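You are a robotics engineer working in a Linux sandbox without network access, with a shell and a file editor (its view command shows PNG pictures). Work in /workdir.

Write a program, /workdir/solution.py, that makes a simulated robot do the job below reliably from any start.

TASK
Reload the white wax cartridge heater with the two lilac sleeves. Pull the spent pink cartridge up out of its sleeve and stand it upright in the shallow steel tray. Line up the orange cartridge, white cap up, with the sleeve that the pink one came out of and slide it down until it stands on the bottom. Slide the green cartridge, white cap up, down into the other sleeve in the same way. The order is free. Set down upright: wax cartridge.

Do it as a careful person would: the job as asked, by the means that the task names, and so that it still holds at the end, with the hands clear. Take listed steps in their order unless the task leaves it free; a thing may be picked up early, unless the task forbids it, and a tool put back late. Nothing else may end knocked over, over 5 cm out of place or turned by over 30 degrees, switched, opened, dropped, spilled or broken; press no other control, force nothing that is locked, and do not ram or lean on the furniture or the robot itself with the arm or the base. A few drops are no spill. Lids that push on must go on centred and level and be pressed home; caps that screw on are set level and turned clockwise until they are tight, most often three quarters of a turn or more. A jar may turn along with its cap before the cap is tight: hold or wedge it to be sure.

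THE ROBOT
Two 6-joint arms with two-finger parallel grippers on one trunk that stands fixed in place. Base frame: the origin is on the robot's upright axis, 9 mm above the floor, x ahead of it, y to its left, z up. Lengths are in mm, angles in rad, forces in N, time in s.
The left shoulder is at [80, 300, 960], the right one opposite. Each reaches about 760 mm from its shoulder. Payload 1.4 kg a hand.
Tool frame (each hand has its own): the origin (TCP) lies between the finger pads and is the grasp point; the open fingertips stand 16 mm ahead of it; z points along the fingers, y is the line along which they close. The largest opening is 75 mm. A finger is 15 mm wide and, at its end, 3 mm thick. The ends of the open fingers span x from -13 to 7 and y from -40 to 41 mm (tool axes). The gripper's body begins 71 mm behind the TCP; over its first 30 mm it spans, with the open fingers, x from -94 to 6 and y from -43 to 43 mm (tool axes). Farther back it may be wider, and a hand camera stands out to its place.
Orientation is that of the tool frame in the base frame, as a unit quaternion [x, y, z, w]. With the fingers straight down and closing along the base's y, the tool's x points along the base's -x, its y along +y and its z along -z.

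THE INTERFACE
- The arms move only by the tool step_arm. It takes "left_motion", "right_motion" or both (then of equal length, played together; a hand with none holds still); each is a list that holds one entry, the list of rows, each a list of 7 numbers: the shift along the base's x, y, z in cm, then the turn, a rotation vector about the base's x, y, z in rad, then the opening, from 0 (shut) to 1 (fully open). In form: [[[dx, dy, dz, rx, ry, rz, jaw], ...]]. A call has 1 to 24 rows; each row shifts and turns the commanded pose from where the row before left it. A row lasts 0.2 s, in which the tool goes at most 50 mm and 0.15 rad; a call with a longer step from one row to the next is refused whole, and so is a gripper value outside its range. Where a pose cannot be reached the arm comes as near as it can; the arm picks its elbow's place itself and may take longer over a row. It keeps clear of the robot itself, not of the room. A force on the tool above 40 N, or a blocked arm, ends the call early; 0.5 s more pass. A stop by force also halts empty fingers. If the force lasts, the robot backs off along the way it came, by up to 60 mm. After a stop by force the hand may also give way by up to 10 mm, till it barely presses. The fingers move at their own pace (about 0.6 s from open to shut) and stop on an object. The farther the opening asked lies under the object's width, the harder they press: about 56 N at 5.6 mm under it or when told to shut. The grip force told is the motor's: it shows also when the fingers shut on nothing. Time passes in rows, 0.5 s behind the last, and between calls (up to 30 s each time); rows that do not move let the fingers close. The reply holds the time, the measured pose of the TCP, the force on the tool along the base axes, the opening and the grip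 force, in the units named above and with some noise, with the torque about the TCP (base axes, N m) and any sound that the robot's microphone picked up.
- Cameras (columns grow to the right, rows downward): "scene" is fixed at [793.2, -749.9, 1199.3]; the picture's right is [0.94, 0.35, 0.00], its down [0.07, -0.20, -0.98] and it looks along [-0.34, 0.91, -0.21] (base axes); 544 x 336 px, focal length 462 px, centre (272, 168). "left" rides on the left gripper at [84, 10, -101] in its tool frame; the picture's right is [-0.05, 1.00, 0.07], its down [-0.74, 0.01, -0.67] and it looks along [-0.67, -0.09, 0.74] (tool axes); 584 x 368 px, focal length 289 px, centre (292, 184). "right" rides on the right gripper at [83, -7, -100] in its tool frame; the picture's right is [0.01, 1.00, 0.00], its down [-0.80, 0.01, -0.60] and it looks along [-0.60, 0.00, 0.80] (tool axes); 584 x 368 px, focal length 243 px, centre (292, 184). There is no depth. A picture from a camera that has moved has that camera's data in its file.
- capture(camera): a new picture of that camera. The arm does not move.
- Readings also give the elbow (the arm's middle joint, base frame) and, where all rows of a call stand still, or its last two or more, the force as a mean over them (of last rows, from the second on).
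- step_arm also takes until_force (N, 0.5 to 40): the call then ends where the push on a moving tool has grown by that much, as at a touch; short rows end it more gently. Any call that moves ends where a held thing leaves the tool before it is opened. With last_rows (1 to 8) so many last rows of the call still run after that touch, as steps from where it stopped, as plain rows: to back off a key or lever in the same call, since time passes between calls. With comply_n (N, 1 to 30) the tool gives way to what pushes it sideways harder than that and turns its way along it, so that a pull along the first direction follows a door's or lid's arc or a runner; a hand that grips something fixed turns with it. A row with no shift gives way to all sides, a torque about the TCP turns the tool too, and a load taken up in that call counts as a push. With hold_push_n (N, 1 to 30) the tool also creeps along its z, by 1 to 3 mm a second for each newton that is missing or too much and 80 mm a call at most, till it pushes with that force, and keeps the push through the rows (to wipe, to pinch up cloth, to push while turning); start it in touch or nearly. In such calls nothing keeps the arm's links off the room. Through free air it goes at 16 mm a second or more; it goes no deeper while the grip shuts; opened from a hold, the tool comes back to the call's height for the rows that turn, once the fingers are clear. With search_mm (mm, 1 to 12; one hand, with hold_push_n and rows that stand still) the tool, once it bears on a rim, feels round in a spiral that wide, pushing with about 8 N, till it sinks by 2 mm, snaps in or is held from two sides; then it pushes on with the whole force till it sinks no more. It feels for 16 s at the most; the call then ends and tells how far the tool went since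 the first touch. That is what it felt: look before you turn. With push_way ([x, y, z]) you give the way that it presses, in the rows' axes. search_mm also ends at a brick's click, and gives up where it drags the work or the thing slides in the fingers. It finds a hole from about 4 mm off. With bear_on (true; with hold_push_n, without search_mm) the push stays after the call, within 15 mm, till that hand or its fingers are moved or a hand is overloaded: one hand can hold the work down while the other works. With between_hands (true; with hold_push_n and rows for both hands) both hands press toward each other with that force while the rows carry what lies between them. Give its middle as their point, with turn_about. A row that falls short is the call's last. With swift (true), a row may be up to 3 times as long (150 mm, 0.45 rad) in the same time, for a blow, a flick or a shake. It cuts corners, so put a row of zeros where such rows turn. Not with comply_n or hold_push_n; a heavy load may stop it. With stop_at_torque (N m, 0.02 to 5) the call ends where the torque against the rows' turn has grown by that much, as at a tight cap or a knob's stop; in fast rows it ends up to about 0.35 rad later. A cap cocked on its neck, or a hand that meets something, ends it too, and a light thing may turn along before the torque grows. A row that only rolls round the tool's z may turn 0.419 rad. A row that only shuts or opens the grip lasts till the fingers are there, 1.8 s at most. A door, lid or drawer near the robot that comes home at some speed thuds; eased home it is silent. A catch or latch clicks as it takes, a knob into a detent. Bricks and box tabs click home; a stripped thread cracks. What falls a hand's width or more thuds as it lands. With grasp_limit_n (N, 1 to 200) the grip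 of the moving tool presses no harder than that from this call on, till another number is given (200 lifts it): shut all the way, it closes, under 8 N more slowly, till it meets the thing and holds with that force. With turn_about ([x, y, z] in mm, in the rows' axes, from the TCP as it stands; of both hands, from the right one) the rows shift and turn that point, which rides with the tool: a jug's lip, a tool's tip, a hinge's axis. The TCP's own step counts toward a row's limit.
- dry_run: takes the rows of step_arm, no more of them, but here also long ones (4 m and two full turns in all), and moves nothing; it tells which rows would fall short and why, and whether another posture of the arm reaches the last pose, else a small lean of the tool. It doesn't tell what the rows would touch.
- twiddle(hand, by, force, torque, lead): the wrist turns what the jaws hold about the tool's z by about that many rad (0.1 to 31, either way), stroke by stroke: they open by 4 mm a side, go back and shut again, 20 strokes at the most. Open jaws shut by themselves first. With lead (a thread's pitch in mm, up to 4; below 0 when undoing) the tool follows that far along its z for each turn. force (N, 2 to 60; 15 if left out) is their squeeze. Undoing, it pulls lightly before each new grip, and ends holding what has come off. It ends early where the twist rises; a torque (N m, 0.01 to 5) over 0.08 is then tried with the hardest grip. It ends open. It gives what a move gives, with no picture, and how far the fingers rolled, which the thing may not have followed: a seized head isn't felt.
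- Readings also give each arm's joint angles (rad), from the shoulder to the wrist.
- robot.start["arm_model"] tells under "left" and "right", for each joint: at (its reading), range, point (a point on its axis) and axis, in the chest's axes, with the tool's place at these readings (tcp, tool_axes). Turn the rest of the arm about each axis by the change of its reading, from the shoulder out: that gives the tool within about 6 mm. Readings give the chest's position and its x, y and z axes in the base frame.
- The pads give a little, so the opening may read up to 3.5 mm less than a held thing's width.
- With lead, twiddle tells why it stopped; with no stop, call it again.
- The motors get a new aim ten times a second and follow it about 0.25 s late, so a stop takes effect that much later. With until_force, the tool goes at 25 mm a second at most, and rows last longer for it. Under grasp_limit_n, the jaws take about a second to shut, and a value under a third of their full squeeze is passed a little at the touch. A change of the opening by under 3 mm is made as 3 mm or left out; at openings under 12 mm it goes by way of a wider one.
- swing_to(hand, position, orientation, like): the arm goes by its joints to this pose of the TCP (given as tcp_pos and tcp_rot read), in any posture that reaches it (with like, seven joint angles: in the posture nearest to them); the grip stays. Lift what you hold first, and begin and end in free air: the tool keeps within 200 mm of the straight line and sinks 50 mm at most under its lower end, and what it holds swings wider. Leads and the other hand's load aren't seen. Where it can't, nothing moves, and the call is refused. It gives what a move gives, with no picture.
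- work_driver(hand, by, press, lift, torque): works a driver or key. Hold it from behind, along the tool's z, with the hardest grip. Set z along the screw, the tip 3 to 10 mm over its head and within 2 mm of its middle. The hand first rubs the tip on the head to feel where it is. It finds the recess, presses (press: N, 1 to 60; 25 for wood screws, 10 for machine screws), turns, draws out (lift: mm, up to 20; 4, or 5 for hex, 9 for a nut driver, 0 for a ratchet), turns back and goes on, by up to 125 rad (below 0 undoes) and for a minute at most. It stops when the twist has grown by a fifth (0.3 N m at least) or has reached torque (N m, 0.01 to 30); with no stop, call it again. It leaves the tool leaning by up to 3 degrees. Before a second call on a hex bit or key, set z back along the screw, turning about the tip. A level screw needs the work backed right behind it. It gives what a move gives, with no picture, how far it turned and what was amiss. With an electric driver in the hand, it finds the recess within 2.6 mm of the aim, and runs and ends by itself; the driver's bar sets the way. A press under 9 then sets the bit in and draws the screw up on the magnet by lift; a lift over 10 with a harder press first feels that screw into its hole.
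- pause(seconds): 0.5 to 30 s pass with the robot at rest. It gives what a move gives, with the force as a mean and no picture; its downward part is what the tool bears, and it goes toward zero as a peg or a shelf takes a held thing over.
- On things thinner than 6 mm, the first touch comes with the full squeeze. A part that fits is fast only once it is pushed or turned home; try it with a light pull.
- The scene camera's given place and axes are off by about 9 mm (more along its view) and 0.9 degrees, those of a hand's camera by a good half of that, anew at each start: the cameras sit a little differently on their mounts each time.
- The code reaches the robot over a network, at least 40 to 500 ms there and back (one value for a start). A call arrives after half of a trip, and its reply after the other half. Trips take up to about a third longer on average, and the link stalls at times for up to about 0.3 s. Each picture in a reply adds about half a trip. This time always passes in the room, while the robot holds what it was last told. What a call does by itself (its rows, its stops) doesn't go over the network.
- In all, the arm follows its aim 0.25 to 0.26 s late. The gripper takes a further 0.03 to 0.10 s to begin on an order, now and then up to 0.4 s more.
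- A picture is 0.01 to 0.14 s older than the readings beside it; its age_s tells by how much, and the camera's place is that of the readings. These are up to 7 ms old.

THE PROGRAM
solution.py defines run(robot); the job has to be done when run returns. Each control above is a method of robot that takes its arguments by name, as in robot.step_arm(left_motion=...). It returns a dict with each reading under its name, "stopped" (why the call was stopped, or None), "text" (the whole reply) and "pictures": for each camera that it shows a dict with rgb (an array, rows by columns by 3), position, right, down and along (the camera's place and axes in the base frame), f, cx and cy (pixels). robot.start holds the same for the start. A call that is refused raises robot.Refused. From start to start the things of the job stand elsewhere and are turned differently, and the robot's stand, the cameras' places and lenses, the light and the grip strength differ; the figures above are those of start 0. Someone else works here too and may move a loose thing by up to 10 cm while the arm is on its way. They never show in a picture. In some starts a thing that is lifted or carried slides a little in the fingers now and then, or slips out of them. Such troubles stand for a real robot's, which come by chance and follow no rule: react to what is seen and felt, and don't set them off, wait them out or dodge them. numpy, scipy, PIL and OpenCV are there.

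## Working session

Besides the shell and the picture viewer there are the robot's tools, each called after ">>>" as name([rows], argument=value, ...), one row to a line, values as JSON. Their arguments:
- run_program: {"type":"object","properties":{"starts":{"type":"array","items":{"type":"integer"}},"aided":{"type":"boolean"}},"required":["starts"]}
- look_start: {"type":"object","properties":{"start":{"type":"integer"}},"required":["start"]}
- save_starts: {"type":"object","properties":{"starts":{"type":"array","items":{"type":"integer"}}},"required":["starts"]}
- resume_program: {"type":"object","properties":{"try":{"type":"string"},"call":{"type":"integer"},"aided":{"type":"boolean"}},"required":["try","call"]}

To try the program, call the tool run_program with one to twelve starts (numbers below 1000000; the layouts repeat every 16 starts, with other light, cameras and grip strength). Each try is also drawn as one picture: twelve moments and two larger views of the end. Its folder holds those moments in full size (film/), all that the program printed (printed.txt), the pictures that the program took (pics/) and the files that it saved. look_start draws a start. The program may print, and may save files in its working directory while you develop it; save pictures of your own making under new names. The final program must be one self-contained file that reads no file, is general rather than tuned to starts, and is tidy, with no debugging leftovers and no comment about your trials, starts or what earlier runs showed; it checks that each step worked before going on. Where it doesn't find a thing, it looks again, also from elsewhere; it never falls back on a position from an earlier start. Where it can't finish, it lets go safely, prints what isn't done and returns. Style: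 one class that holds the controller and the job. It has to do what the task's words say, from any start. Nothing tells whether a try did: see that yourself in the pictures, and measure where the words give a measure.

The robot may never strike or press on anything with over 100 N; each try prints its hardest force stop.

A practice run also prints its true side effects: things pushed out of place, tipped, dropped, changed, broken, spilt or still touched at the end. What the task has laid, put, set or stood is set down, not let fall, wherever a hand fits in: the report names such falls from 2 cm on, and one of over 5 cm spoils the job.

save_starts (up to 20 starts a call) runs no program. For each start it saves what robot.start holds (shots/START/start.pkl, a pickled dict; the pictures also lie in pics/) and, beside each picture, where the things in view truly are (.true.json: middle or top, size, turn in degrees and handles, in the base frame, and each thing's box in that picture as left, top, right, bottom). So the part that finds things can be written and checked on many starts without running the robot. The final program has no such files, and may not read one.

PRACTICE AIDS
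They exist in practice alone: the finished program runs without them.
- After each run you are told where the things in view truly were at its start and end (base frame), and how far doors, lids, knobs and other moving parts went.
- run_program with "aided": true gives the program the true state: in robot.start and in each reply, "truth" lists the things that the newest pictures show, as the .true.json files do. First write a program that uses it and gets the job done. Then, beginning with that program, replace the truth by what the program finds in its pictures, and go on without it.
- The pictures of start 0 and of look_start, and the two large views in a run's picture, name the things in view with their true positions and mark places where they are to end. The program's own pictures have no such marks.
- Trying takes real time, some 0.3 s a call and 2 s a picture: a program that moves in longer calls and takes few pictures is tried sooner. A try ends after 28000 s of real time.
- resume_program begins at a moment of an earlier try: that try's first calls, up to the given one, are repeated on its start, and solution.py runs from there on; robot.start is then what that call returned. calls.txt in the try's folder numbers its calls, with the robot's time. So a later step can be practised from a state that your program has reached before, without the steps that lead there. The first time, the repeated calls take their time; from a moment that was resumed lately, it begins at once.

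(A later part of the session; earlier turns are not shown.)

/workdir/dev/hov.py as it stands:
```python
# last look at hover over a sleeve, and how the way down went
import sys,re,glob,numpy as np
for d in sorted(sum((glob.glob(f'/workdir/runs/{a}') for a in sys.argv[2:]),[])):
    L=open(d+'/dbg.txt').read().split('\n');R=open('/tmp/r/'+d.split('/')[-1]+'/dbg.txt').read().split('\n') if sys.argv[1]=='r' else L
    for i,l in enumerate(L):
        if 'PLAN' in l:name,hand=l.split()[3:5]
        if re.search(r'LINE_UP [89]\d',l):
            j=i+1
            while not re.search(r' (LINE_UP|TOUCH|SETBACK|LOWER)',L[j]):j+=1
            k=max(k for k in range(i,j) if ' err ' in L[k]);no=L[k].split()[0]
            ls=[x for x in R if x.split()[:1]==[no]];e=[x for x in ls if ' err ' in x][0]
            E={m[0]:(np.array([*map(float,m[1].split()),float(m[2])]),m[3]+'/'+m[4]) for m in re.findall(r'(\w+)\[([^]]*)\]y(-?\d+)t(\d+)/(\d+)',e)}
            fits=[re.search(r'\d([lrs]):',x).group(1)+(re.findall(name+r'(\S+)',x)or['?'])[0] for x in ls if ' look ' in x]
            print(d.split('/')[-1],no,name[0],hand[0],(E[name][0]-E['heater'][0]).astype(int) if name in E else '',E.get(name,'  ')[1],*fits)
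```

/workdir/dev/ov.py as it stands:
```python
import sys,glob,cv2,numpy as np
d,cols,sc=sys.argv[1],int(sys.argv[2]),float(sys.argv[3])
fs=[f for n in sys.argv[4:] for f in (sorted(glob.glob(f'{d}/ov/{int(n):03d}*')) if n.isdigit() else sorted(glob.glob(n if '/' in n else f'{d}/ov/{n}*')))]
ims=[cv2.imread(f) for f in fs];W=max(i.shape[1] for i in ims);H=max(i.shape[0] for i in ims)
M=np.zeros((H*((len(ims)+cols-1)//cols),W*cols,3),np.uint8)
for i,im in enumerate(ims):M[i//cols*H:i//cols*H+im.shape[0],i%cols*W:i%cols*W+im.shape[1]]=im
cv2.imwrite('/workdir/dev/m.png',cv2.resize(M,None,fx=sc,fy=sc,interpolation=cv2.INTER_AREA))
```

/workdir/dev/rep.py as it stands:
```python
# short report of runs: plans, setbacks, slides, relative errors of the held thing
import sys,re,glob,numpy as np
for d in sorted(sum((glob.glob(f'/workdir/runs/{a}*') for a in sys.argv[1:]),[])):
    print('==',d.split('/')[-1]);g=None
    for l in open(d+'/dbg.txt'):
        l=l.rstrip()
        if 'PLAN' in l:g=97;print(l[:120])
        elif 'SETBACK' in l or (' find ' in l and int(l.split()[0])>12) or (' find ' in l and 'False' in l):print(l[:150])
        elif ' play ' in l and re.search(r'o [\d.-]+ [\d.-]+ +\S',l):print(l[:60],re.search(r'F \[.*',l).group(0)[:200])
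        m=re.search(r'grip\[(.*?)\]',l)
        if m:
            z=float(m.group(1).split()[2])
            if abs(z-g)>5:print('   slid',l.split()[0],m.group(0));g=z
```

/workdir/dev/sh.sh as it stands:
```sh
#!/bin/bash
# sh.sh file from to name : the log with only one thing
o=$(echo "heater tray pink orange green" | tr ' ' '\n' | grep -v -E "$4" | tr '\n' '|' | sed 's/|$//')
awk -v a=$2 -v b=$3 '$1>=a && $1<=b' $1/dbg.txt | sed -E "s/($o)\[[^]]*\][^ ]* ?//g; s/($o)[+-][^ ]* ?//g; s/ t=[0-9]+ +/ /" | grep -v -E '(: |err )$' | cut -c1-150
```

>>> run_program(starts=[3,9,10,11,12,13,14,15], aided=true)

```text
start 3: the program ran to its end; ended at 398 s after 303 calls; force stops 0; side effects: none; picture: runs/009_start3/film.png
truly, at the start (base frame, mm): rose wax cartridge middle [632.0, -37.0, 976.0], turned -89.0 degrees; kidney tray top [666.0, 119.0, 854.0], turned -17.0 degrees; honey wax cartridge middle [542.0, 354.0, 918.0], turned 180.0 degrees; left cartridge sleeve top [632.0, -37.0, 909.0], turned -89.0 degrees; aloe wax cartridge middle [634.0, -200.0, 918.0], turned -38.0 degrees; right cartridge sleeve top [633.0, -109.0, 909.0], turned -89.0 degrees; wax cartridge heater switch middle [552.0, -25.0, 877.0], turned to -0.0 degrees (shut 0.0, open 50.0); wax cartridge heater middle [617.0, -73.0, 917.0], turned -89.0 degrees; kidney tray middle [666.0, 119.0, 861.0], turned -17.0 degrees; water jug middle [656.0, -573.0, 914.0], turned 91.0 degrees; top tool drawer middle [695.0, 108.0, 697.0], slid to 0.0 (shut 0.0, open 336.0); wax cartridge heater cord middle [785.0, -124.0, 866.0]; ultrasonic skin scrubber middle [838.0, 222.0, 929.0], turned -89.0 degrees
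truly, at the end (base frame, mm): rose wax cartridge middle [650.0, 122.0, 922.0], turned -60.0 degrees; kidney tray top [666.0, 119.0, 854.0], turned -17.0 degrees; honey wax cartridge middle [632.0, -37.0, 976.0], turned 90.0 degrees; left cartridge sleeve top [632.0, -37.0, 909.0], turned -89.0 degrees; aloe wax cartridge middle [634.0, -110.0, 976.0], turned -89.0 degrees; right cartridge sleeve top [633.0, -109.0, 909.0], turned -89.0 degrees; wax cartridge heater switch middle [552.0, -25.0, 877.0], turned to -0.0 degrees (shut 0.0, open 50.0); wax cartridge heater middle [617.0, -73.0, 917.0], turned -89.0 degrees; kidney tray middle [666.0, 119.0, 861.0], turned -17.0 degrees
truly, parts that move: wax cartridge heater switch turns from 0 (shut) to 50 (open) degrees: -0 at the start, -0 to -0 on the way, -0 at the end; top tool drawer slides from 0 (shut) to 336 (open) mm: 0 at the start, 0 to 0 on the way, 0 at the end; ultrasonic skin scrubber power button slides from 0 (shut) to 4 (open) mm: -0 at the start, -0 to -0 on the way, -0 at the end; wax tin heater dial turns from 0 (shut) to 180 (open) degrees: 0 at the start, 0 to 0 on the way, 0 at the end
Setback: the green cartridge met something on its way down.
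Setback: the orange cartridge slid in the fingers and was set back.
Setback: the right hand holds nothing.
The heater is reloaded and the spent cartridge stands in the tray.

start 9: the program ran to its end; ended at 341 s after 244 calls; force stops 0; side effects: none; picture: runs/009_start9/film.png
truly, at the start (base frame, mm): rose wax cartridge middle [592.0, -96.0, 976.0], turned -93.0 degrees; kidney tray top [643.0, 53.0, 855.0], turned 10.0 degrees; honey wax cartridge middle [521.0, 294.0, 918.0], turned -7.0 degrees; left cartridge sleeve top [592.0, -96.0, 910.0], turned -93.0 degrees; aloe wax cartridge middle [629.0, -378.0, 918.0], turned 28.0 degrees; right cartridge sleeve top [588.0, -168.0, 910.0], turned -93.0 degrees; wax cartridge heater middle [575.0, -131.0, 918.0], turned -93.0 degrees; wax cartridge heater switch middle [513.0, -78.0, 877.0], turned to -0.0 degrees (shut 0.0, open 50.0); wax cartridge heater cord middle [739.0, -196.0, 864.0]; water jug middle [574.0, -632.0, 914.0], turned 87.0 degrees; teal mask bowl middle [790.0, -252.0, 884.0], turned 7.0 degrees; open clay mask pot middle [799.0, -374.0, 872.0], turned -93.0 degrees; kidney tray middle [643.0, 53.0, 862.0], turned 10.0 degrees; wax bead cup middle [793.0, -484.0, 894.0], turned -3.0 degrees
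truly, at the end (base frame, mm): rose wax cartridge middle [637.0, 51.0, 922.0], turned -69.0 degrees; kidney tray top [643.0, 53.0, 855.0], turned 10.0 degrees; honey wax cartridge middle [594.0, -94.0, 976.0], turned -94.0 degrees; left cartridge sleeve top [592.0, -96.0, 910.0], turned -93.0 degrees; aloe wax cartridge middle [587.0, -169.0, 976.0], turned 87.0 degrees; right cartridge sleeve top [588.0, -168.0, 910.0], turned -93.0 degrees; wax cartridge heater switch middle [513.0, -78.0, 877.0], turned to -0.0 degrees (shut 0.0, open 50.0); wax cartridge heater middle [575.0, -131.0, 918.0], turned -93.0 degrees; kidney tray middle [643.0, 53.0, 862.0], turned 10.0 degrees
truly, parts that move: wax cartridge heater switch turns from 0 (shut) to 50 (open) degrees: -0 at the start, -0 to -0 on the way, -0 at the end; ultrasonic skin scrubber power button slides from 0 (shut) to 4 (open) mm: -0 at the start, -0 to -0 on the way, -0 at the end; top tool drawer slides from 0 (shut) to 336 (open) mm: 0 at the start, 0 to 0 on the way, 0 at the end; bench scale tare button slides from 0 (shut) to 2 (open) mm: -0 at the start, -0 to -0 on the way, -0 at the end
Setback: the green cartridge doesn't go all the way down.
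The heater is reloaded and the spent cartridge stands in the tray.

start 10: the program ran to its end; ended at 261 s after 181 calls; force stops 0; side effects: none; picture: runs/009_start10/film.png
truly, at the start (base frame, mm): rose wax cartridge middle [573.0, 46.0, 986.0], turned -84.0 degrees; honey wax cartridge middle [625.0, 402.0, 928.0], turned 58.0 degrees; left cartridge sleeve top [573.0, 46.0, 919.0], turned -84.0 degrees; aloe wax cartridge middle [551.0, -252.0, 928.0], turned 138.0 degrees; right cartridge sleeve top [581.0, -25.0, 919.0], turned -84.0 degrees; kidney tray middle [593.0, 202.0, 871.0], turned 3.0 degrees; water jug middle [643.0, -486.0, 923.0], turned 96.0 degrees; top tool drawer middle [623.0, 197.0, 706.0], slid to 0.0 (shut 0.0, open 336.0); wax cartridge heater middle [561.0, 9.0, 927.0], turned -84.0 degrees; ultrasonic skin scrubber middle [756.0, 322.0, 938.0], turned -84.0 degrees; silicone practice pad middle [738.0, 501.0, 868.0], turned -84.0 degrees; pink mask bowl middle [796.0, 199.0, 891.0], turned -19.0 degrees; wax cartridge heater cord middle [735.0, -30.0, 872.0]; open clay mask pot middle [822.0, -194.0, 881.0], turned -84.0 degrees; second tool drawer middle [623.0, 197.0, 526.0], slid to 0.0 (shut 0.0, open 336.0); oil cupboard door middle [537.0, -340.0, 460.0], turned to 0.0 degrees (shut 0.0, open 105.0)
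truly, at the end (base frame, mm): rose wax cartridge middle [591.0, 202.0, 932.0], turned -127.0 degrees; kidney tray top [593.0, 202.0, 864.0], turned 3.0 degrees; honey wax cartridge middle [570.0, 44.0, 986.0], turned 96.0 degrees; left cartridge sleeve top [572.0, 46.0, 919.0], turned -84.0 degrees; aloe wax cartridge middle [582.0, -24.0, 986.0], turned 95.0 degrees; right cartridge sleeve top [581.0, -25.0, 919.0], turned -84.0 degrees; wax cartridge heater middle [561.0, 9.0, 927.0], turned -84.0 degrees; wax cartridge heater switch middle [492.0, 51.0, 886.0], turned to -0.0 degrees (shut 0.0, open 50.0); kidney tray middle [593.0, 202.0, 871.0], turned 3.0 degrees
truly, parts that move: top tool drawer slides from 0 (shut) to 336 (open) mm: 0 at the start, 0 to 0 on the way, 0 at the end; second tool drawer slides from 0 (shut) to 336 (open) mm: 0 at the start, 0 to 0 on the way, 0 at the end; oil cupboard door turns from 0 (shut) to 105 (open) degrees: 0 at the start, 0 to 0 on the way, 0 at the end; wax cartridge heater switch turns from 0 (shut) to 50 (open) degrees: -0 at the start, -0 to -0 on the way, -0 at the end; ultrasonic skin scrubber power button slides from 0 (shut) to 4 (open) mm: -0 at the start, -0 to -0 on the way, -0 at the end; wax tin heater dial turns from 0 (shut) to 180 (open) degrees: 0 at the start, 0 to 0 on the way, 0 at the end
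Setback: the orange cartridge met something on its way down.
The heater is reloaded and the spent cartridge stands in the tray.

start 11: the program ran to its end; ended at 433 s after 278 calls; force stops 0; side effects: none; picture: runs/009_start11/film.png
truly, at the start (base frame, mm): rose wax cartridge middle [568.0, -133.0, 992.0], turned -95.0 degrees; kidney tray top [615.0, 2.0, 871.0], turned 10.0 degrees; honey wax cartridge middle [543.0, 167.0, 934.0], turned -24.0 degrees; left cartridge sleeve top [568.0, -133.0, 926.0], turned -95.0 degrees; aloe wax cartridge middle [650.0, -374.0, 934.0], turned -9.0 degrees; right cartridge sleeve top [562.0, -205.0, 926.0], turned -95.0 degrees; wax cartridge heater middle [549.0, -168.0, 934.0], turned -95.0 degrees; wax cartridge heater switch middle [490.0, -112.0, 893.0], turned to -0.0 degrees (shut 0.0, open 50.0); wax cartridge heater cord middle [716.0, -232.0, 887.0]; teal mask bowl middle [753.0, -289.0, 900.0], turned -49.0 degrees; kidney tray middle [615.0, 2.0, 878.0], turned 10.0 degrees; silicone practice pad middle [822.0, 279.0, 875.0], turned -95.0 degrees; top tool drawer middle [648.0, 4.0, 713.0], slid to 0.0 (shut 0.0, open 336.0); mask brush middle [816.0, -196.0, 874.0], turned -11.0 degrees; mask spatula middle [815.0, -147.0, 874.0], turned -5.0 degrees
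truly, at the end (base frame, mm): rose wax cartridge middle [621.0, 2.0, 938.0], turned -92.0 degrees; kidney tray top [615.0, 2.0, 871.0], turned 10.0 degrees; honey wax cartridge middle [566.0, -131.0, 992.0], turned -97.0 degrees; left cartridge sleeve top [568.0, -133.0, 926.0], turned -95.0 degrees; aloe wax cartridge middle [561.0, -206.0, 992.0], turned 84.0 degrees; right cartridge sleeve top [562.0, -205.0, 926.0], turned -95.0 degrees; wax cartridge heater switch middle [490.0, -112.0, 893.0], turned to -0.0 degrees (shut 0.0, open 50.0); wax cartridge heater middle [549.0, -168.0, 934.0], turned -95.0 degrees; kidney tray middle [615.0, 2.0, 878.0], turned 10.0 degrees
truly, parts that move: wax cartridge heater switch turns from 0 (shut) to 50 (open) degrees: -0 at the start, -0 to -0 on the way, -0 at the end; top tool drawer slides from 0 (shut) to 336 (open) mm: 0 at the start, 0 to 0 on the way, 0 at the end; ultrasonic skin scrubber power button slides from 0 (shut) to 4 (open) mm: -0 at the start, -0 to -0 on the way, -0 at the end; bench scale tare button slides from 0 (shut) to 2 (open) mm: -0 at the start, -0 to -0 on the way, -0 at the end; vortex mixer switch turns from 0 (shut) to 50 (open) degrees: -0 at the start, -0 to -0 on the way, -0 at the end
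Setback: the orange cartridge slid in the fingers and was set back.
Setback: the orange cartridge slid in the fingers and was set back.
The heater is reloaded and the spent cartridge stands in the tray.

start 12: the program ran to its end; ended at 251 s after 189 calls; force stops 0; side effects: none; picture: runs/009_start12/film.png
truly, at the start (base frame, mm): rose wax cartridge middle [620.0, 28.0, 994.0], turned -85.0 degrees; kidney tray top [629.0, 182.0, 872.0], turned -4.0 degrees; honey wax cartridge middle [707.0, 285.0, 936.0], turned -131.0 degrees; aloe wax cartridge middle [558.0, -295.0, 936.0], turned 94.0 degrees; right cartridge sleeve top [627.0, -44.0, 927.0], turned -85.0 degrees; kidney tray middle [629.0, 182.0, 879.0], turned -4.0 degrees; wax cartridge heater switch middle [540.0, 34.0, 895.0], turned to -0.0 degrees (shut 0.0, open 50.0); water jug middle [683.0, -505.0, 932.0], turned 95.0 degrees; top tool drawer middle [673.0, 177.0, 714.0], slid to 0.0 (shut 0.0, open 336.0); wax cartridge heater middle [608.0, -9.0, 935.0], turned -85.0 degrees; ultrasonic skin scrubber middle [807.0, 301.0, 947.0], turned -85.0 degrees; silicone practice pad middle [792.0, 480.0, 876.0], turned -85.0 degrees
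truly, at the end (base frame, mm): rose wax cartridge middle [630.0, 182.0, 940.0], turned -124.0 degrees; kidney tray top [629.0, 182.0, 872.0], turned -4.0 degrees; honey wax cartridge middle [617.0, 30.0, 994.0], turned -84.0 degrees; left cartridge sleeve top [620.0, 28.0, 927.0], turned -84.0 degrees; aloe wax cartridge middle [630.0, -43.0, 994.0], turned 96.0 degrees; right cartridge sleeve top [627.0, -44.0, 927.0], turned -84.0 degrees; wax cartridge heater switch middle [539.0, 34.0, 895.0], turned to -0.0 degrees (shut 0.0, open 50.0); wax cartridge heater middle [608.0, -9.0, 935.0], turned -84.0 degrees; kidney tray middle [629.0, 182.0, 879.0], turned -4.0 degrees
truly, parts that move: wax cartridge heater switch turns from 0 (shut) to 50 (open) degrees: -0 at the start, -0 to -0 on the way, -0 at the end; top tool drawer slides from 0 (shut) to 336 (open) mm: 0 at the start, 0 to 0 on the way, 0 at the end; ultrasonic skin scrubber power button slides from 0 (shut) to 4 (open) mm: -0 at the start, -0 to -0 on the way, -0 at the end; bench scale tare button slides from 0 (shut) to 2 (open) mm: -0 at the start, -0 to -0 on the way, -0 at the end; vortex mixer switch turns from 0 (shut) to 50 (open) degrees: -0 at the start, -0 to -0 on the way, -0 at the end
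The heater is reloaded and the spent cartridge stands in the tray.

start 13: the program ran to its end; ended at 261 s after 217 calls; force stops 0; side effects: none; picture: runs/009_start13/film.png
truly, at the start (base frame, mm): rose wax cartridge middle [554.0, -100.0, 977.0], turned -92.0 degrees; kidney tray top [591.0, 56.0, 855.0], turned -17.0 degrees; honey wax cartridge middle [631.0, 226.0, 919.0], turned 147.0 degrees; left cartridge sleeve top [554.0, -100.0, 910.0], turned -92.0 degrees; aloe wax cartridge middle [465.0, -389.0, 919.0], turned -122.0 degrees; right cartridge sleeve top [552.0, -172.0, 910.0], turned -92.0 degrees; wax cartridge heater switch middle [474.0, -83.0, 878.0], turned to -0.0 degrees (shut 0.0, open 50.0); wax cartridge heater middle [537.0, -135.0, 918.0], turned -92.0 degrees; kidney tray middle [591.0, 56.0, 862.0], turned -17.0 degrees; top tool drawer middle [624.0, 42.0, 697.0], slid to 0.0 (shut 0.0, open 336.0); ultrasonic skin scrubber middle [773.0, 148.0, 929.0], turned -92.0 degrees; water jug middle [549.0, -636.0, 915.0], turned 88.0 degrees; wax cartridge heater cord middle [707.0, -186.0, 875.0]; teal mask bowl middle [725.0, -242.0, 885.0], turned 33.0 degrees
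truly, at the end (base frame, mm): rose wax cartridge middle [597.0, 57.0, 923.0], turned -77.0 degrees; kidney tray top [591.0, 56.0, 855.0], turned -17.0 degrees; honey wax cartridge middle [556.0, -99.0, 977.0], turned 88.0 degrees; left cartridge sleeve top [554.0, -100.0, 910.0], turned -92.0 degrees; aloe wax cartridge middle [553.0, -171.0, 977.0], turned -92.0 degrees; right cartridge sleeve top [552.0, -172.0, 910.0], turned -92.0 degrees; wax cartridge heater switch middle [474.0, -83.0, 878.0], turned to -0.0 degrees (shut 0.0, open 50.0); wax cartridge heater middle [537.0, -135.0, 918.0], turned -92.0 degrees; kidney tray middle [591.0, 56.0, 862.0], turned -17.0 degrees; wax cartridge heater cord middle [707.0, -186.0, 875.0]
truly, parts that move: wax cartridge heater switch turns from 0 (shut) to 50 (open) degrees: -0 at the start, -0 to -0 on the way, -0 at the end; top tool drawer slides from 0 (shut) to 336 (open) mm: 0 at the start, 0 to 0 on the way, 0 at the end; ultrasonic skin scrubber power button slides from 0 (shut) to 4 (open) mm: -0 at the start, -0 to -0 on the way, -0 at the end; wax tin heater dial turns from 0 (shut) to 180 (open) degrees: 0 at the start, 0 to 0 on the way, 0 at the end
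The heater is reloaded and the spent cartridge stands in the tray.

start 14: the program ran to its end; ended at 268 s after 206 calls; force stops 0; side effects: none; picture: runs/009_start14/film.png
truly, at the start (base frame, mm): rose wax cartridge middle [593.0, -75.0, 985.0], turned -92.0 degrees; kidney tray top [635.0, 56.0, 863.0], turned -15.0 degrees; honey wax cartridge middle [731.0, 214.0, 927.0], turned -105.0 degrees; left cartridge sleeve top [593.0, -75.0, 918.0], turned -92.0 degrees; aloe wax cartridge middle [591.0, -269.0, 927.0], turned 98.0 degrees; right cartridge sleeve top [590.0, -147.0, 918.0], turned -92.0 degrees; wax cartridge heater middle [576.0, -110.0, 926.0], turned -92.0 degrees; wax cartridge heater switch middle [514.0, -58.0, 885.0], turned to -0.0 degrees (shut 0.0, open 50.0); kidney tray middle [635.0, 56.0, 870.0], turned -15.0 degrees; water jug middle [582.0, -612.0, 922.0], turned 88.0 degrees; wax cartridge heater cord middle [745.0, -168.0, 879.0]; teal mask bowl middle [784.0, -227.0, 893.0], turned -40.0 degrees; top tool drawer middle [665.0, 66.0, 705.0], slid to 0.0 (shut 0.0, open 336.0); silicone practice pad middle [825.0, 350.0, 867.0], turned -92.0 degrees; ultrasonic skin scrubber middle [815.0, 170.0, 937.0], turned -92.0 degrees
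truly, at the end (base frame, mm): rose wax cartridge middle [630.0, 60.0, 931.0], turned -86.0 degrees; kidney tray top [635.0, 56.0, 863.0], turned -15.0 degrees; honey wax cartridge middle [590.0, -76.0, 985.0], turned -91.0 degrees; left cartridge sleeve top [593.0, -73.0, 918.0], turned -92.0 degrees; aloe wax cartridge middle [589.0, -147.0, 985.0], turned 90.0 degrees; right cartridge sleeve top [590.0, -145.0, 918.0], turned -92.0 degrees; wax cartridge heater switch middle [513.0, -56.0, 885.0], turned to -0.0 degrees (shut 0.0, open 50.0); wax cartridge heater middle [576.0, -108.0, 926.0], turned -92.0 degrees; kidney tray middle [635.0, 56.0, 870.0], turned -15.0 degrees
truly, parts that move: wax cartridge heater switch turns from 0 (shut) to 50 (open) degrees: -0 at the start, -0 to -0 on the way, -0 at the end; top tool drawer slides from 0 (shut) to 336 (open) mm: 0 at the start, 0 to 0 on the way, 0 at the end; ultrasonic skin scrubber power button slides from 0 (shut) to 4 (open) mm: -0 at the start, -0 to -0 on the way, -0 at the end
Setback: the orange cartridge doesn't go all the way down.
The heater is reloaded and the spent cartridge stands in the tray.

start 15: the program ran to its end; ended at 220 s after 174 calls; force stops 0; side effects: none; picture: runs/009_start15/film.png
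truly, at the start (base frame, mm): rose wax cartridge middle [563.0, -65.0, 977.0], turned -89.0 degrees; kidney tray top [584.0, 70.0, 855.0], turned 1.0 degrees; honey wax cartridge middle [653.0, 305.0, 919.0], turned -83.0 degrees; aloe wax cartridge middle [489.0, -232.0, 919.0], turned -26.0 degrees; right cartridge sleeve top [564.0, -137.0, 910.0], turned -89.0 degrees; kidney tray middle [584.0, 70.0, 862.0], turned 1.0 degrees; wax cartridge heater switch middle [483.0, -53.0, 878.0], turned to -0.0 degrees (shut 0.0, open 50.0); wax cartridge heater middle [548.0, -102.0, 918.0], turned -89.0 degrees; top tool drawer middle [626.0, 80.0, 697.0], slid to 0.0 (shut 0.0, open 336.0); silicone practice pad middle [769.0, 372.0, 859.0], turned -89.0 degrees; ultrasonic skin scrubber middle [770.0, 192.0, 929.0], turned -89.0 degrees; water jug middle [585.0, -602.0, 915.0], turned 91.0 degrees; wax cartridge heater cord middle [715.0, -143.0, 874.0]
truly, at the end (base frame, mm): rose wax cartridge middle [588.0, 70.0, 923.0], turned -79.0 degrees; kidney tray top [584.0, 70.0, 855.0], turned 1.0 degrees; honey wax cartridge middle [561.0, -66.0, 977.0], turned -89.0 degrees; left cartridge sleeve top [562.0, -65.0, 910.0], turned -89.0 degrees; aloe wax cartridge middle [564.0, -136.0, 977.0], turned -88.0 degrees; right cartridge sleeve top [564.0, -137.0, 910.0], turned -89.0 degrees; wax cartridge heater switch middle [482.0, -53.0, 878.0], turned to -0.0 degrees (shut 0.0, open 50.0); wax cartridge heater middle [548.0, -102.0, 918.0], turned -89.0 degrees; kidney tray middle [584.0, 70.0, 862.0], turned 1.0 degrees; wax cartridge heater cord middle [715.0, -143.0, 874.0]
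truly, parts that move: wax cartridge heater switch turns from 0 (shut) to 50 (open) degrees: -0 at the start, -0 to -0 on the way, -0 at the end; top tool drawer slides from 0 (shut) to 336 (open) mm: 0 at the start, 0 to 0 on the way, 0 at the end; ultrasonic skin scrubber power button slides from 0 (shut) to 4 (open) mm: -0 at the start, -0 to -0 on the way, -0 at the end; wax tin heater dial turns from 0 (shut) to 180 (open) degrees: 0 at the start, 0 to 0 on the way, 0 at the end
Setback: the green cartridge met something on its way down.
The heater is reloaded and the spent cartridge stands in the tray.
```

```bash
cd /workdir/dev && python rep.py 009 | grep -v 'PLAN pink' | cut -c1-130; python hov.py l '009*'
```

```text
== 009_start10
 57 t=90 PLAN green right w 50.0 pitch 25 from [524 -309 97] 41 to heater [578 -87 155] 0 cost 0.67 1.7s
105 t=157 PLAN orange left w 50.0 pitch 25 from [666 334 97] -39 to heater [576 -15 155] 0 cost 1.41 1.9s
138 t=206 SETBACK in put the orange cartridge met something on its way down
144 t=213 PLAN orange left w 50.0 pitch 26 from [579 -17 246] -1 to heater [576 -15 158] -0 cost 1.38 2.0s
== 009_start11
 62 t=101 PLAN green right w 23.0 pitch 40 from [682 -311 97] -4 to None [585 -400 97] 30 cost 2.51 1.9s
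121 t=183 PLAN green right w 50.0 pitch 32 from [586 -403 97] -62 to heater [576 -150 155] -0 cost 0.40 1.9s
168 t=255 PLAN orange right w 50.0 pitch 25 from [522 218 97] 71 to heater [576 -78 155] 0 cost 2.12 1.8s
   slid 182 grip[0.7 0.1 128.0]
188 t=291 SETBACK in pick the orange cartridge slid in the fingers and was set back
193 t=299 PLAN orange right w 50.0 pitch 25 from [520 219 97] 72 to heater [576 -79 155] 0 cost 2.18 2.0s
   slid 210 grip[1.2 -0.0 134.1]
218 t=342 SETBACK in pick the orange cartridge slid in the fingers and was set back
223 t=350 PLAN orange right w 50.0 pitch 25 from [519 216 97] 73 to heater [576 -79 155] -0 cost 2.01 2.0s
== 009_start12
 59 t=88 PLAN green right w 50.0 pitch 19 from [530 -344 97] 0 to heater [625 -101 155] 0 cost 1.06 1.4s
118 t=163 PLAN orange left w 50.0 pitch 14 from [734 220 97] -47 to heater [624 -28 155] 0 cost 2.80 1.6s
== 009_start13
 53 t=74 PLAN green right w 50.0 pitch 40 from [475 -376 97] -30 to heater [556 -155 155] 0 cost 0.40 1.9s
109 t=136 PLAN orange left w 23.0 pitch 40 from [623 245 97] -30 to None [535 200 97] -45 cost 3.73 2.2s
163 t=197 PLAN orange right w 50.0 pitch 19 from [538 201 97] 45 to heater [555 -84 155] 0 cost 1.33 2.3s
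== 009_start14
 62 t=88 PLAN green right w 50.0 pitch 32 from [598 -246 97] 11 to heater [592 -124 155] 0 cost 0.41 1.7s
114 t=150 PLAN orange left w 50.0 pitch 14 from [717 244 97] -13 to heater [592 -51 155] -0 cost 4.72 2.1s
158 t=209 SETBACK in touch_down the orange cartridge doesn't go all the way down
165 t=220 PLAN orange left w 50.0 pitch 15 from [595 -50 239] -1 to heater [593 -50 153] -2 cost 2.66 2.0s
== 009_start15
 55 t=78 PLAN green right w 50.0 pitch 32 from [486 -240 97] 62 to heater [564 -147 155] 0 cost 0.45 1.7s
 82 t=116 SETBACK in put the green cartridge met something on its way down
 88 t=124 PLAN green right w 50.0 pitch 31 from [564 -146 246] 1 to heater [563 -146 156] 1 cost 0.29 1.8s
126 t=162 PLAN orange left w 50.0 pitch 14 from [660 296 97] 7 to heater [563 -74 155] 0 cost 2.01 1.8s
   slid 143 grip[-0.2 -0.3 105.1]
== 009_start3
 55 t=81 PLAN green right w 50.0 pitch 25 from [627 -210 97] 50 to heater [629 -119 155] 1 cost 0.56 1.5s
   slid 80 grip[2.3 0.1 102.1]
 81 t=120 SETBACK in put the green cartridge met something on its way down
 87 t=127 PLAN green right w 50.0 pitch 30 from [632 -118 261] 2 to heater [630 -120 160] 1 cost 1.82 1.6s
   slid 92 grip[2.2 0.2 102.1]
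127 t=173 PLAN orange left w 23.0 pitch 50 from [545 344 97] -1 to None [560 225 97] -45 cost 4.93 1.5s
   slid 140 grip[0.1 5.4 112.0]
152 t=207 SETBACK in pick the orange cartridge slid in the fingers and was set back
157 t=214 PLAN orange left w 23.0 pitch 50 from [548 343 97] -1 to None [560 225 97] -45 cost 4.95 1.6s
210 t=275 PLAN orange right w 50.0 pitch 10 from [562 223 97] 46 to heater [627 -49 155] 0 cost 2.18 1.6s
224 t=301   play r 4 at [567.3 224.8 163.2] off [3.2 1.8 19. F [1 1 -0] o 0.0 21.5 stopped in row 4 (right hand): the held thing l
224 t=301 SETBACK in pick the right hand holds nothing
231 t=313 find orange () {} True [568.7 226.8 0.0] 2.7s
231 t=313 PLAN orange right w 50.0 pitch 10 from [569 227 97] 46 to heater [627 -49 155] 0 cost 2.62 1.7s
== 009_start9
 55 t=87 PLAN green right w 50.0 pitch 25 from [656 -342 97] -57 to heater [603 -134 155] -0 cost 1.73 1.9s
   slid 71 grip[0.3 0.0 103.7]
100 t=148 SETBACK in touch_down the green cartridge doesn't go all the way down
106 t=158 PLAN green right w 50.0 pitch 32 from [606 -132 257] 0 to heater [602 -133 163] 0 cost 0.17 1.8s
   slid 111 grip[-0.1 0.0 104.7]
147 t=208 PLAN orange left w 23.0 pitch 40 from [511 324 97] -5 to None [560 200 97] -45 cost 3.76 1.7s
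192 t=268 PLAN orange right w 50.0 pitch 19 from [563 201 96] 45 to heater [603 -63 155] -0 cost 1.51 2.0s
009_start10 82 g r [-1 -1  0  1] 1/1 r+m0.76c1.00n77s0 l+m0.89c1.00n22s3 s+m0.82c1.00n18s1
009_start10 137 o l [ 1  3  0 -1] 0/3 l+m0.75c1.00n72s1 r+m0.73c0.60n18s6 s+m0.54c1.00n13s2
009_start10 154 o l [ 0  0 -1  0] 0/1 l+m0.73c1.00n70s0 r+m0.75c0.74n18s1 s+m0.70c0.72n13s0
009_start11 145 g r [ 0 -1  0  1] 0/1 r+m0.81c1.00n73s0 l+m0.87c1.00n21s2 s+m0.82c1.00n25s1
009_start11 251 o r [-1 -1  0  0] 1/1 r+m0.79c1.00n70s0 l+m0.88c1.00n9s8 s+m0.89c0.93n25s1
009_start12 90 g r [ 0  0  1 -1] 1/0 r+m0.77c1.00n67s2 l+m0.89c1.00n23s1 s+m0.76c0.67n16s0
009_start12 146 o l [ 0  2 -2  0] 0/2 l+m0.80c0.86n70s1 r+m0.61c0.47n19s7 s+m0.82c0.73n14s2
009_start13 81 g r [0 0 0 0] 0/0 r+m0.81c1.00n85s0 l+m0.74c0.75n24s1 s+m0.84c0.78n18s0
009_start13 190 o r [ 0 -1  1  0] 1/1 r+m0.81c0.86n69s0 l? s+m0.76c0.93n24s1
009_start14 85 g r [1 0 1 0] 0/0 r+m0.79c1.00n69s0 l+m0.91c1.00n21s0 s+m0.82c0.99n29s2
009_start14 148 o l [-1  1 -1  0] 0/1 l+m0.80c0.92n63s1 r+m0.62c0.17n17s9 s+m0.87c1.00n26s3
009_start14 169 o l [0 0 0 1] 1/2 l+m0.79c1.00n64s1 r+m0.61c0.49n19s3 s+m0.88c1.00n26s9
009_start15 81 g r [ 2 -4  0 -1] 0/0 r+m0.84c1.00n64s0 l+m0.76c0.54n25s2 s+m0.88c1.00n19s1
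009_start15 97 g r [ 1 -2 -1 -1] 0/0 r+m0.85c1.00n64s0 l+m0.79c0.84n27s2 s+m0.89c1.00n18s1
009_start15 147 o l [1 1 0 0] 1/1 l+m0.80c0.97n68s1 r+m0.78c0.94n22s3 s+m0.88c0.93n16s1
009_start3 80 g r [ 1 -1  0 -1] 1/2 r+m0.77c1.00n70s1 l+m0.82c1.00n19s1 s+m0.78c0.69n19s1
009_start3 98 g r [ 0 -1 -1 -2] 1/1 r+m0.77c1.00n71s1 l+m0.80c0.72n23s0 s+m0.75c0.71n19s1
009_start3 259 o r [1 1 0 0] 1/0 r+m0.77c0.74n62s3 l+m0.88c1.00n13s22 s+m0.75c0.88n24s4
009_start9 80 g r [1 0 0 0] 0/0 r+m0.80c1.00n67s0 l+m0.89c0.90n19s1 s+m0.71c0.76n18s2
009_start9 116 g r [ 0 -1  0  0] 0/0 r+m0.79c1.00n72s0 l+m0.90c1.00n22s1 s+m0.73c0.75n18s1
009_start9 221 o r [0 1 0 1] 0/0 r+m0.82c0.82n69s0 l+m0.84c1.00n10s2 s+m0.84c0.98n22s3
```

```bash
cd /workdir/dev && ./sh.sh ../runs/009_start15 70 84 'green|heater'; ./sh.sh ../runs/009_start9 81 102 'green' | grep -v look; python ov.py /tmp/r 2 0.7 '../runs/009_start15/ov/079*' '../runs/009_start15/ov/080*' '../runs/009_start10/ov/136*' '../runs/009_start3/ov/079*'
```

```text
 71 look 70r: heater+m0.78c1.00n23s1 green+m0.85c0.99n64s0
 71 look 71l: heater+m0.77c1.00n81s3 green+m0.88c0.93n31s1
 71 err green[-1 -2 2]y-1t0/0 heater[0 -3 1]y-0t0/0 grip[0.8 0.0 97.9] mg2.7
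 71 PUT
 71 route right clear [37 19 19] via [489 -246 278 530 -179 352 564 -146 252]
 72 play r 13 at [513.0 -219.6 299.0] off [-1.7 0.9 -3.6] [-0.8 0.4 0.5] F [-4 -1 -4] o 49.7 34.6  
 73 play r 13 at [564.2 -145.2 251.2] off [0.8 0.4 0.0] [-1.7 -0.0 -0.1] F [-3 -2 -3] o 49.7 35.0  
 73 LINE_UP 86.0
 76 look 74r: green+m0.85c1.00n65s0
 76 look 75l: heater+m0.81c1.00n81s1 green+m0.76c0.46n24s0
 76 look 76s: heater+m0.84c1.00n49s0 green+m0.89c0.99n17s1 
 76 err green[1 -5 1]y-0t2/2 heater[0 -3 1]y0t0/0 grip[0.1 -0.0 97.9] mg2.0
 77 play r 3 at [563.9 -145.3 237.7] off [1.0 1.0 -4.3] [-0.2 0.8 0.2] F [6 3 3] o 49.7 34.9  
 78 play r 2 at [562.3 -146.5 242.9] off [-0.7 -0.2 1.0] [0.2 0.0 -0.0] F [6 4 2] o 49.7 35.1  
 81 look 79r: green+m0.84c1.00n64s0
 81 look 80l: heater+m0.81c1.00n80s1 green+m0.76c0.54n25s2
 81 look 81s: heater+m0.85c1.00n47s0 green+m0.88c1.00n19s1 
 81 err green[2 -7 1]y-1t0/0 heater[-0 -3 1]y0t0/0 grip[-0.0 -0.1 97.9] mg2.4
 82 play r 11 at [563.3 -147.1 228.8] off [0.9 -0.5 26.1] [1.3 -3.4 -0.3] F [2 1 6] o 49.7 34.9  
 82 SETBACK in put the green cartridge met something on its way down
 83 play r 5 at [561.4 -147.0 230.1] off [-1.8 0.2 -21.8] [-1.1 2.5 0.0] F [-9 -4 -6] o 49.7 34.5  
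 84 play r 5 at [564.2 -147.4 247.3] off [0.9 -0.2 -4.5] [-0.4 0.9 0.0] F [-0 1 -3] o 49.7 34.6  
 84 SURVEY
 84 route left clear [102 102 240] via [441 94 241 348 207 274 345 210 275]
 81 play r 11 at [602.1 -132.6 206.6] off [-0.2 0.4 -1.7] [0.2 0.3 -0.4] F [4 1 0] o 49.7 32.4  
 81 LINE_UP 48.0
 84 err green[7 1 4]y-0t0/0 grip[0.2 0.1 104.0] mg2.2
 84 TOUCH_DOWN
 85 play r 8 at [601.9 -133.2 183.4] off [-0.6 0.1 -1.1] [-0.0 -0.1 0.2] F [2 1 1] o 49.7 33.2  
 86 err green[7 0 4]y-1t1/1 grip[0.3 0.1 103.8] mg1.6
 87 play r 5 at [601.8 -134.1 177.0] off [-1.0 -0.4 4.1] [0.2 -0.8 0.1] F [0 1 1] o 49.7 32.6  
 88 err green[7 0 5]y-1t1/0 grip[0.2 0.1 103.6] mg2.0
 89 play r 4 at [602.6 -133.9 169.4] off [-0.2 0.2 -0.1] [-0.1 0.2 0.2] F [-2 1 1] o 49.7 33.1  
 90 err green[8 0 4]y-1t0/0 grip[0.2 0.1 103.8] mg1.9
 91 play r 3 at [603.1 -134.5 164.1] off [0.5 -0.5 -1.5] [0.1 0.1 -0.1] F [-4 -2 -3] o 49.7 32.7  
 92 err green[10 1 4]y-1t3/1 grip[-0.8 -0.1 103.9] mg1.6
 93 play r 3 at [604.6 -133.3 166.6] off [3.0 0.9 6.7] [0.5 -1.6 -0.2] F [-5 -3 -4] o 49.7 32.6  
 94 err green[11 1 4]y-1t2/2 grip[-0.9 -0.1 103.7] mg1.1
 95 play r 3 at [605.4 -133.9 166.5] off [3.9 0.0 3.9] [0.6 -1.0 -0.6] F [-2 -0 -3] o 49.7 32.8  
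 96 err green[11 1 4]y-1t1/3 grip[-0.9 -0.1 103.8] mg1.9
 97 play r 3 at [604.7 -132.7 167.1] off [3.2 1.1 4.3] [0.5 -1.0 0.0] F [1 -0 -3] o 49.7 32.6  
 98 err green[10 2 4]y-0t1/2 grip[-0.7 -0.1 104.0] mg2.2
 99 play r 3 at [604.2 -132.4 167.4] off [2.5 1.1 4.4] [0.2 -1.0 -0.0] F [5 0 -1] o 49.7 31.8  
100 err green[11 2 4]y-0t1/2 grip[-0.8 -0.1 104.0] mg2.4
100 SETBACK in touch_down the green cartridge doesn't go all the way down
101 play r 14 at [591.8 -136.1 240.8] off [-11.5 -4.2 -16.4] [-1.7 4.6 0.5] F [-6 -3 -5] o 49.7 32.8  
102 play r 5 at [605.5 -131.8 258.0] off [0.7 1.1 0.0] [-0.1 -0.0 0.2] F [-0 -1 -2] o 49.7 32.9  
102 SURVEY
102 route left clear [127 127 197] via [461 145 284 398 175 273 345 210 275]
```

View /workdir/dev/m.png

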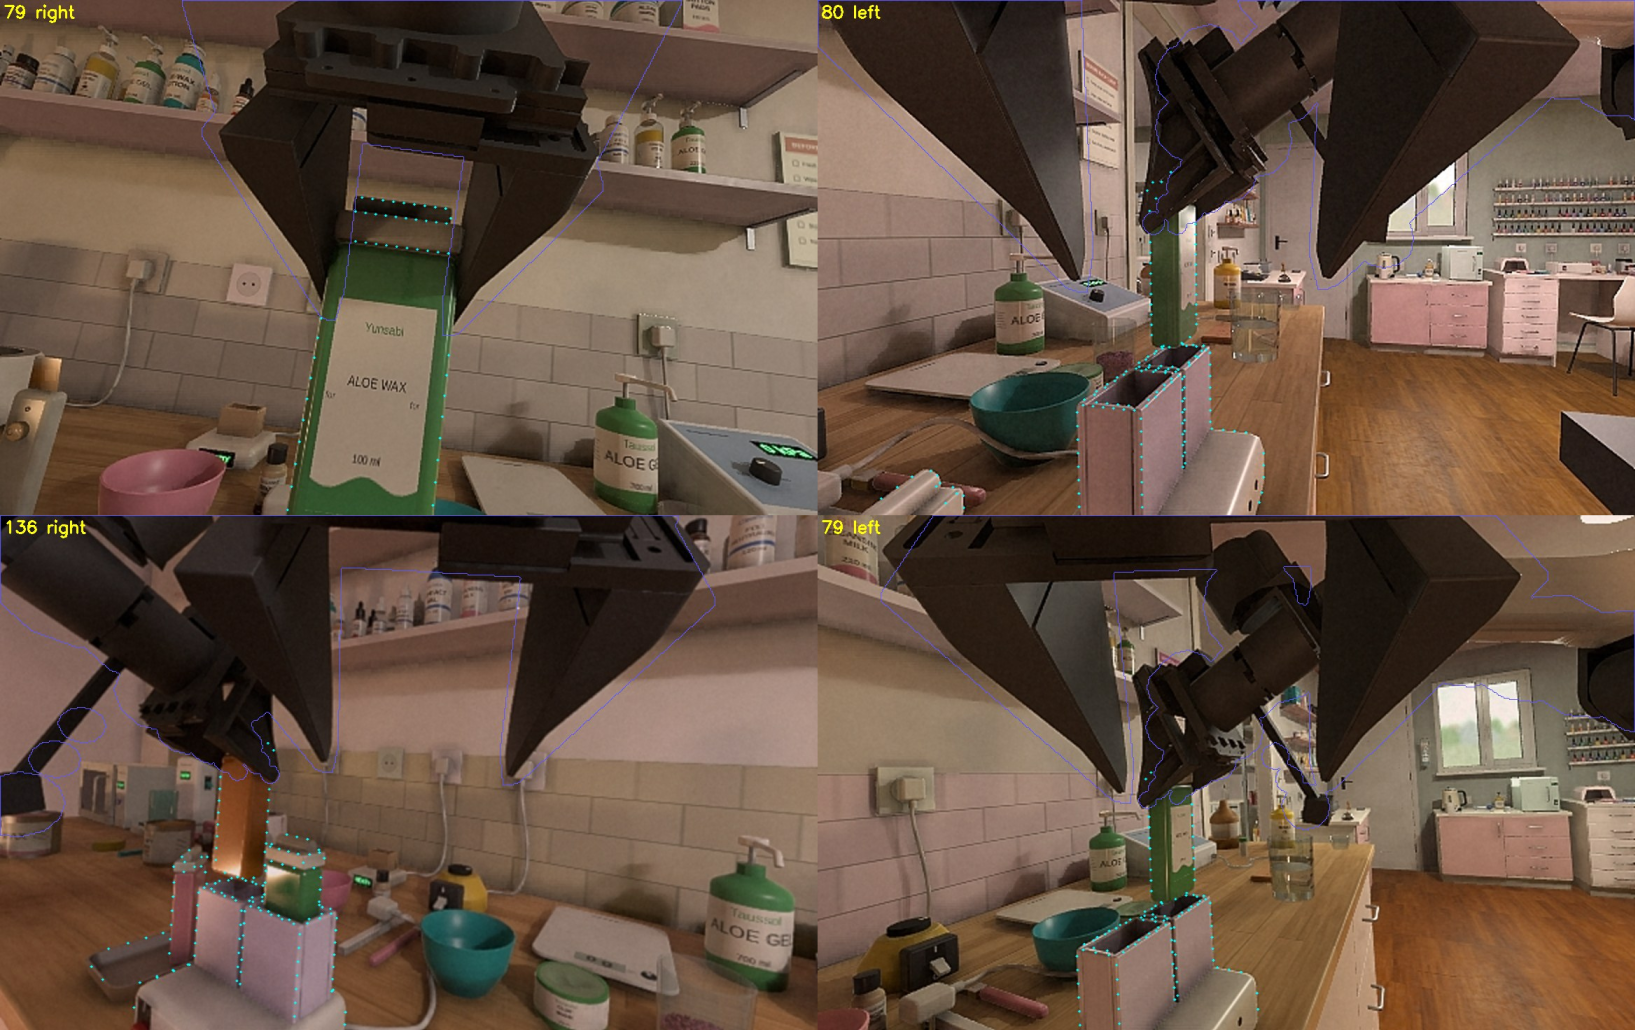

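```bash
cd /workdir/dev && ./sh.sh ../runs/009_start14 148 160 'orange|heater' | grep -v look; ./sh.sh ../runs/009_start3 70 82 'green|heater' | grep -v look;  ./sh.sh ../runs/009_start3 136 153 'orange' | grep -v look; ./sh.sh ../runs/009_start3 221 226 'orange' | grep -v look
```

```text
148 err orange[-5 -3 0]y0t0/1 heater[-4 -4 1]y-0t0/0 grip[0.6 -0.1 95.0] mg1.8
149 play l 11 at [592.9 -49.1 203.0] off [-0.6 1.9 3.4] [-0.2 -0.0 0.3] F [5 -7 1] o 49.6 33.6  
149 LINE_UP 48.0
152 err orange[-5 -2 1]y-0t1/1 heater[-4 -4 1]y-0t0/0 grip[0.2 0.1 94.9] mg1.8
152 TOUCH_DOWN
153 play l 8 at [592.9 -48.2 178.3] off [-1.1 1.8 0.4] [-0.1 -0.3 -0.1] F [4 -3 0] o 49.6 34.1  
154 err orange[-1 -2 1]y-1t3/2 heater[-4 -4 1]y-0t0/0 grip[-1.2 -0.1 94.5] mg1.9
155 play l 5 at [594.1 -49.0 178.8] off [1.6 1.0 13.1] [-0.9 -1.3 0.3] F [-6 6 -3] o 49.6 34.5  
156 err orange[-2 -3 1]y0t2/3 heater[-4 -4 1]y-0t0/0 grip[-1.1 -0.1 94.6] mg2.6
157 play l 5 at [595.1 -49.7 174.9] off [2.5 0.6 8.8] [-1.2 -1.3 0.4] F [-3 6 -1] o 49.6 33.8  
158 err orange[-0 -3 2]y-1t2/4 heater[-5 -4 1]y-0t0/0 grip[-1.7 -0.2 94.3] mg1.9
158 SETBACK in touch_down the orange cartridge doesn't go all the way down
159 play l 12 at [590.0 -51.1 235.9] off [-4.4 -1.0 -12.0] [1.5 2.1 -0.4] F [-6 6 -4] o 49.6 34.2  
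160 play l 4 at [598.0 -52.2 244.1] off [1.8 -3.8 -4.1] [-0.2 -0.1 -0.4] F [6 -7 0] o 49.6 33.9  
 70 err green[-3 1 5]y-1t2/2 heater[-3 1 4]y0t0/0 grip[2.1 0.1 101.5] mg2.6
 70 PUT
 70 route right clear [25 19 19] via [618 -223 256 632 -156 312 630 -120 255]
 71 play r 23 at [631.5 -121.3 264.1] off [1.3 -1.5 8.8] [-2.5 -0.3 0.3] F [1 -0 0] o 49.7 39.7  
 71 LINE_UP 86.0
 74 err green[-3 2 4]y-1t2/3 heater[-3 2 5]y0t0/0 grip[1.7 0.2 101.4] mg3.0
 75 play r 4 at [632.2 -118.6 235.4] off [2.0 0.4 -9.7] [-0.4 0.8 -0.0] F [8 4 4] o 49.7 39.8  
 76 play r 3 at [628.9 -119.2 242.9] off [-0.8 0.8 -2.4] [-0.2 0.4 -0.2] F [10 5 4] o 49.7 40.1  
 77 play r 2 at [630.0 -120.5 244.0] off [0.3 -0.5 -1.3] [0.1 0.2 -0.2] F [4 1 0] o 49.7 40.0  
 80 err green[-2 0 5]y-1t1/2 heater[-3 1 5]y0t0/0 grip[2.3 0.1 102.1] mg2.2
 81 play r 11 at [632.1 -118.9 233.6] off [1.3 1.7 27.3] [1.5 -3.6 0.4] F [4 3 5] o 49.7 39.5  
 81 SETBACK in put the green cartridge met something on its way down
 82 play r 5 at [629.1 -120.2 236.6] off [-3.2 -1.3 -19.5] [-1.1 2.7 -0.0] F [-10 -4 -7] o 49.7 39.4  
136 play l 3 at [546.2 346.7 97.4] off [-0.1 -0.1 -0.3] [0.0 0.1 -0.0] F [-3 -0 -0] o 22.7 39.5  
137 play l 8 at [541.0 346.0 128.4] off [-4.9 -0.7 -11.2] [-0.3 2.0 -0.0] F [-1 -0 -3] o 22.7 40.6  
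138 play l 3 at [547.6 346.6 138.9] off [1.3 -0.2 -0.7] [-0.0 -0.1 0.1] F [2 0 -2] o 22.7 40.2  
140 err orange[-5 4 5]y0t1/1 grip[0.1 5.4 112.0] mg1.6
140 TOUCH_DOWN
141 play l 5 at [551.2 346.6 131.3] off [0.0 0.6 6.0] [0.2 -0.8 0.2] F [-3 0 -1] o 22.7 40.3  
142 err orange[-4 4 4]y-0t1/1 grip[-0.0 4.9 112.3] mg1.5
143 play l 4 at [549.0 344.8 118.1] off [-1.5 -1.2 -3.9] [-0.2 0.5 -0.1] F [-7 -1 -2] o 22.7 40.6  
144 err orange[-3 3 4]y-0t1/0 grip[-0.0 4.8 112.4] mg1.9
145 play l 3 at [550.3 346.2 115.2] off [-0.1 0.2 0.9] [0.1 0.2 0.1] F [2 0 1] o 22.7 40.5  
146 err orange[-4 5 4]y-0t0/0 grip[0.0 4.7 112.5] mg1.7
147 play l 3 at [551.2 347.3 112.2] off [0.8 1.3 1.1] [0.2 -0.2 -0.1] F [1 -1 2] o 22.7 40.2  
148 err orange[-3 5 4]y-1t0/0 grip[-0.0 4.5 112.6] mg1.7
149 play l 3 at [551.9 346.2 112.2] off [1.7 0.0 4.0] [-0.1 -0.5 0.1] F [2 0 4] o 22.7 40.7  
150 err orange[-3 5 4]y-0t1/1 grip[-0.0 4.3 112.6] mg1.5
150 LET_GO left 53.0
151 play l 3 at [552.2 346.1 110.9] off [0.4 0.1 -1.3] [-0.0 -0.1 0.0] F [2 0 1] o 52.9 0.1  
152 play l 9 at [505.6 346.6 169.3] off [1.2 -1.0 0.6] [0.0 -0.1 -0.1] F [-2 -1 -3] o 52.9 0.1  
152 SETBACK in pick the orange cartridge slid in the fingers and was set back
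152 SURVEY
152 route left clear [31 31 122] via [495 340 180 365 227 263 345 210 275]
153 play l 12 at [345.0 210.2 275.9] off [0.0 0.1 0.9] [-0.3 -0.7 -0.2] F [0 2 -1] o 74.9 0.0  
153 route right clear [102 102 253] via [402 -53 187 373 -123 236 345 -210 275]
221 play r 2 at [564.1 223.1 101.8] off [1.1 0.3 4.4] [0.1 -0.3 0.0] F [1 1 -1] o 66.6 0.0  
222 play r 3 at [563.5 223.9 104.7] off [-0.5 0.8 2.9] [0.5 -0.3 0.1] F [4 5 1] o 49.7 40.2  
223 play r 7 at [562.3 220.3 125.0] off [-1.9 -2.6 -19.1] [-2.1 2.2 0.1] F [-2 -2 -4] o 49.7 40.0  
224 play r 4 at [567.3 224.8 163.2] off [3.2 1.8 19.4] [1.7 -2.1 -0.2] F [1 1 -0] o 0.0 21.5 stopped in row 4 (right hand): the held thing left the to
224 SETBACK in pick the right hand holds nothing
224 LET_GO right 66.0
225 play r 3 at [567.4 224.8 163.2] off [0.1 -0.0 -0.0] [0.1 0.0 0.1] F [-1 -0 -0] o 65.9 0.1  
226 play r 9 at [514.3 172.3 156.7] off [0.1 -0.4 -15.6] [-1.0 1.0 0.0] F [6 5 0] o 65.9 0.0  
226 SURVEY
226 route left clear [211 73 73] via [302 377 288 341 224 276 345 210 275]
```

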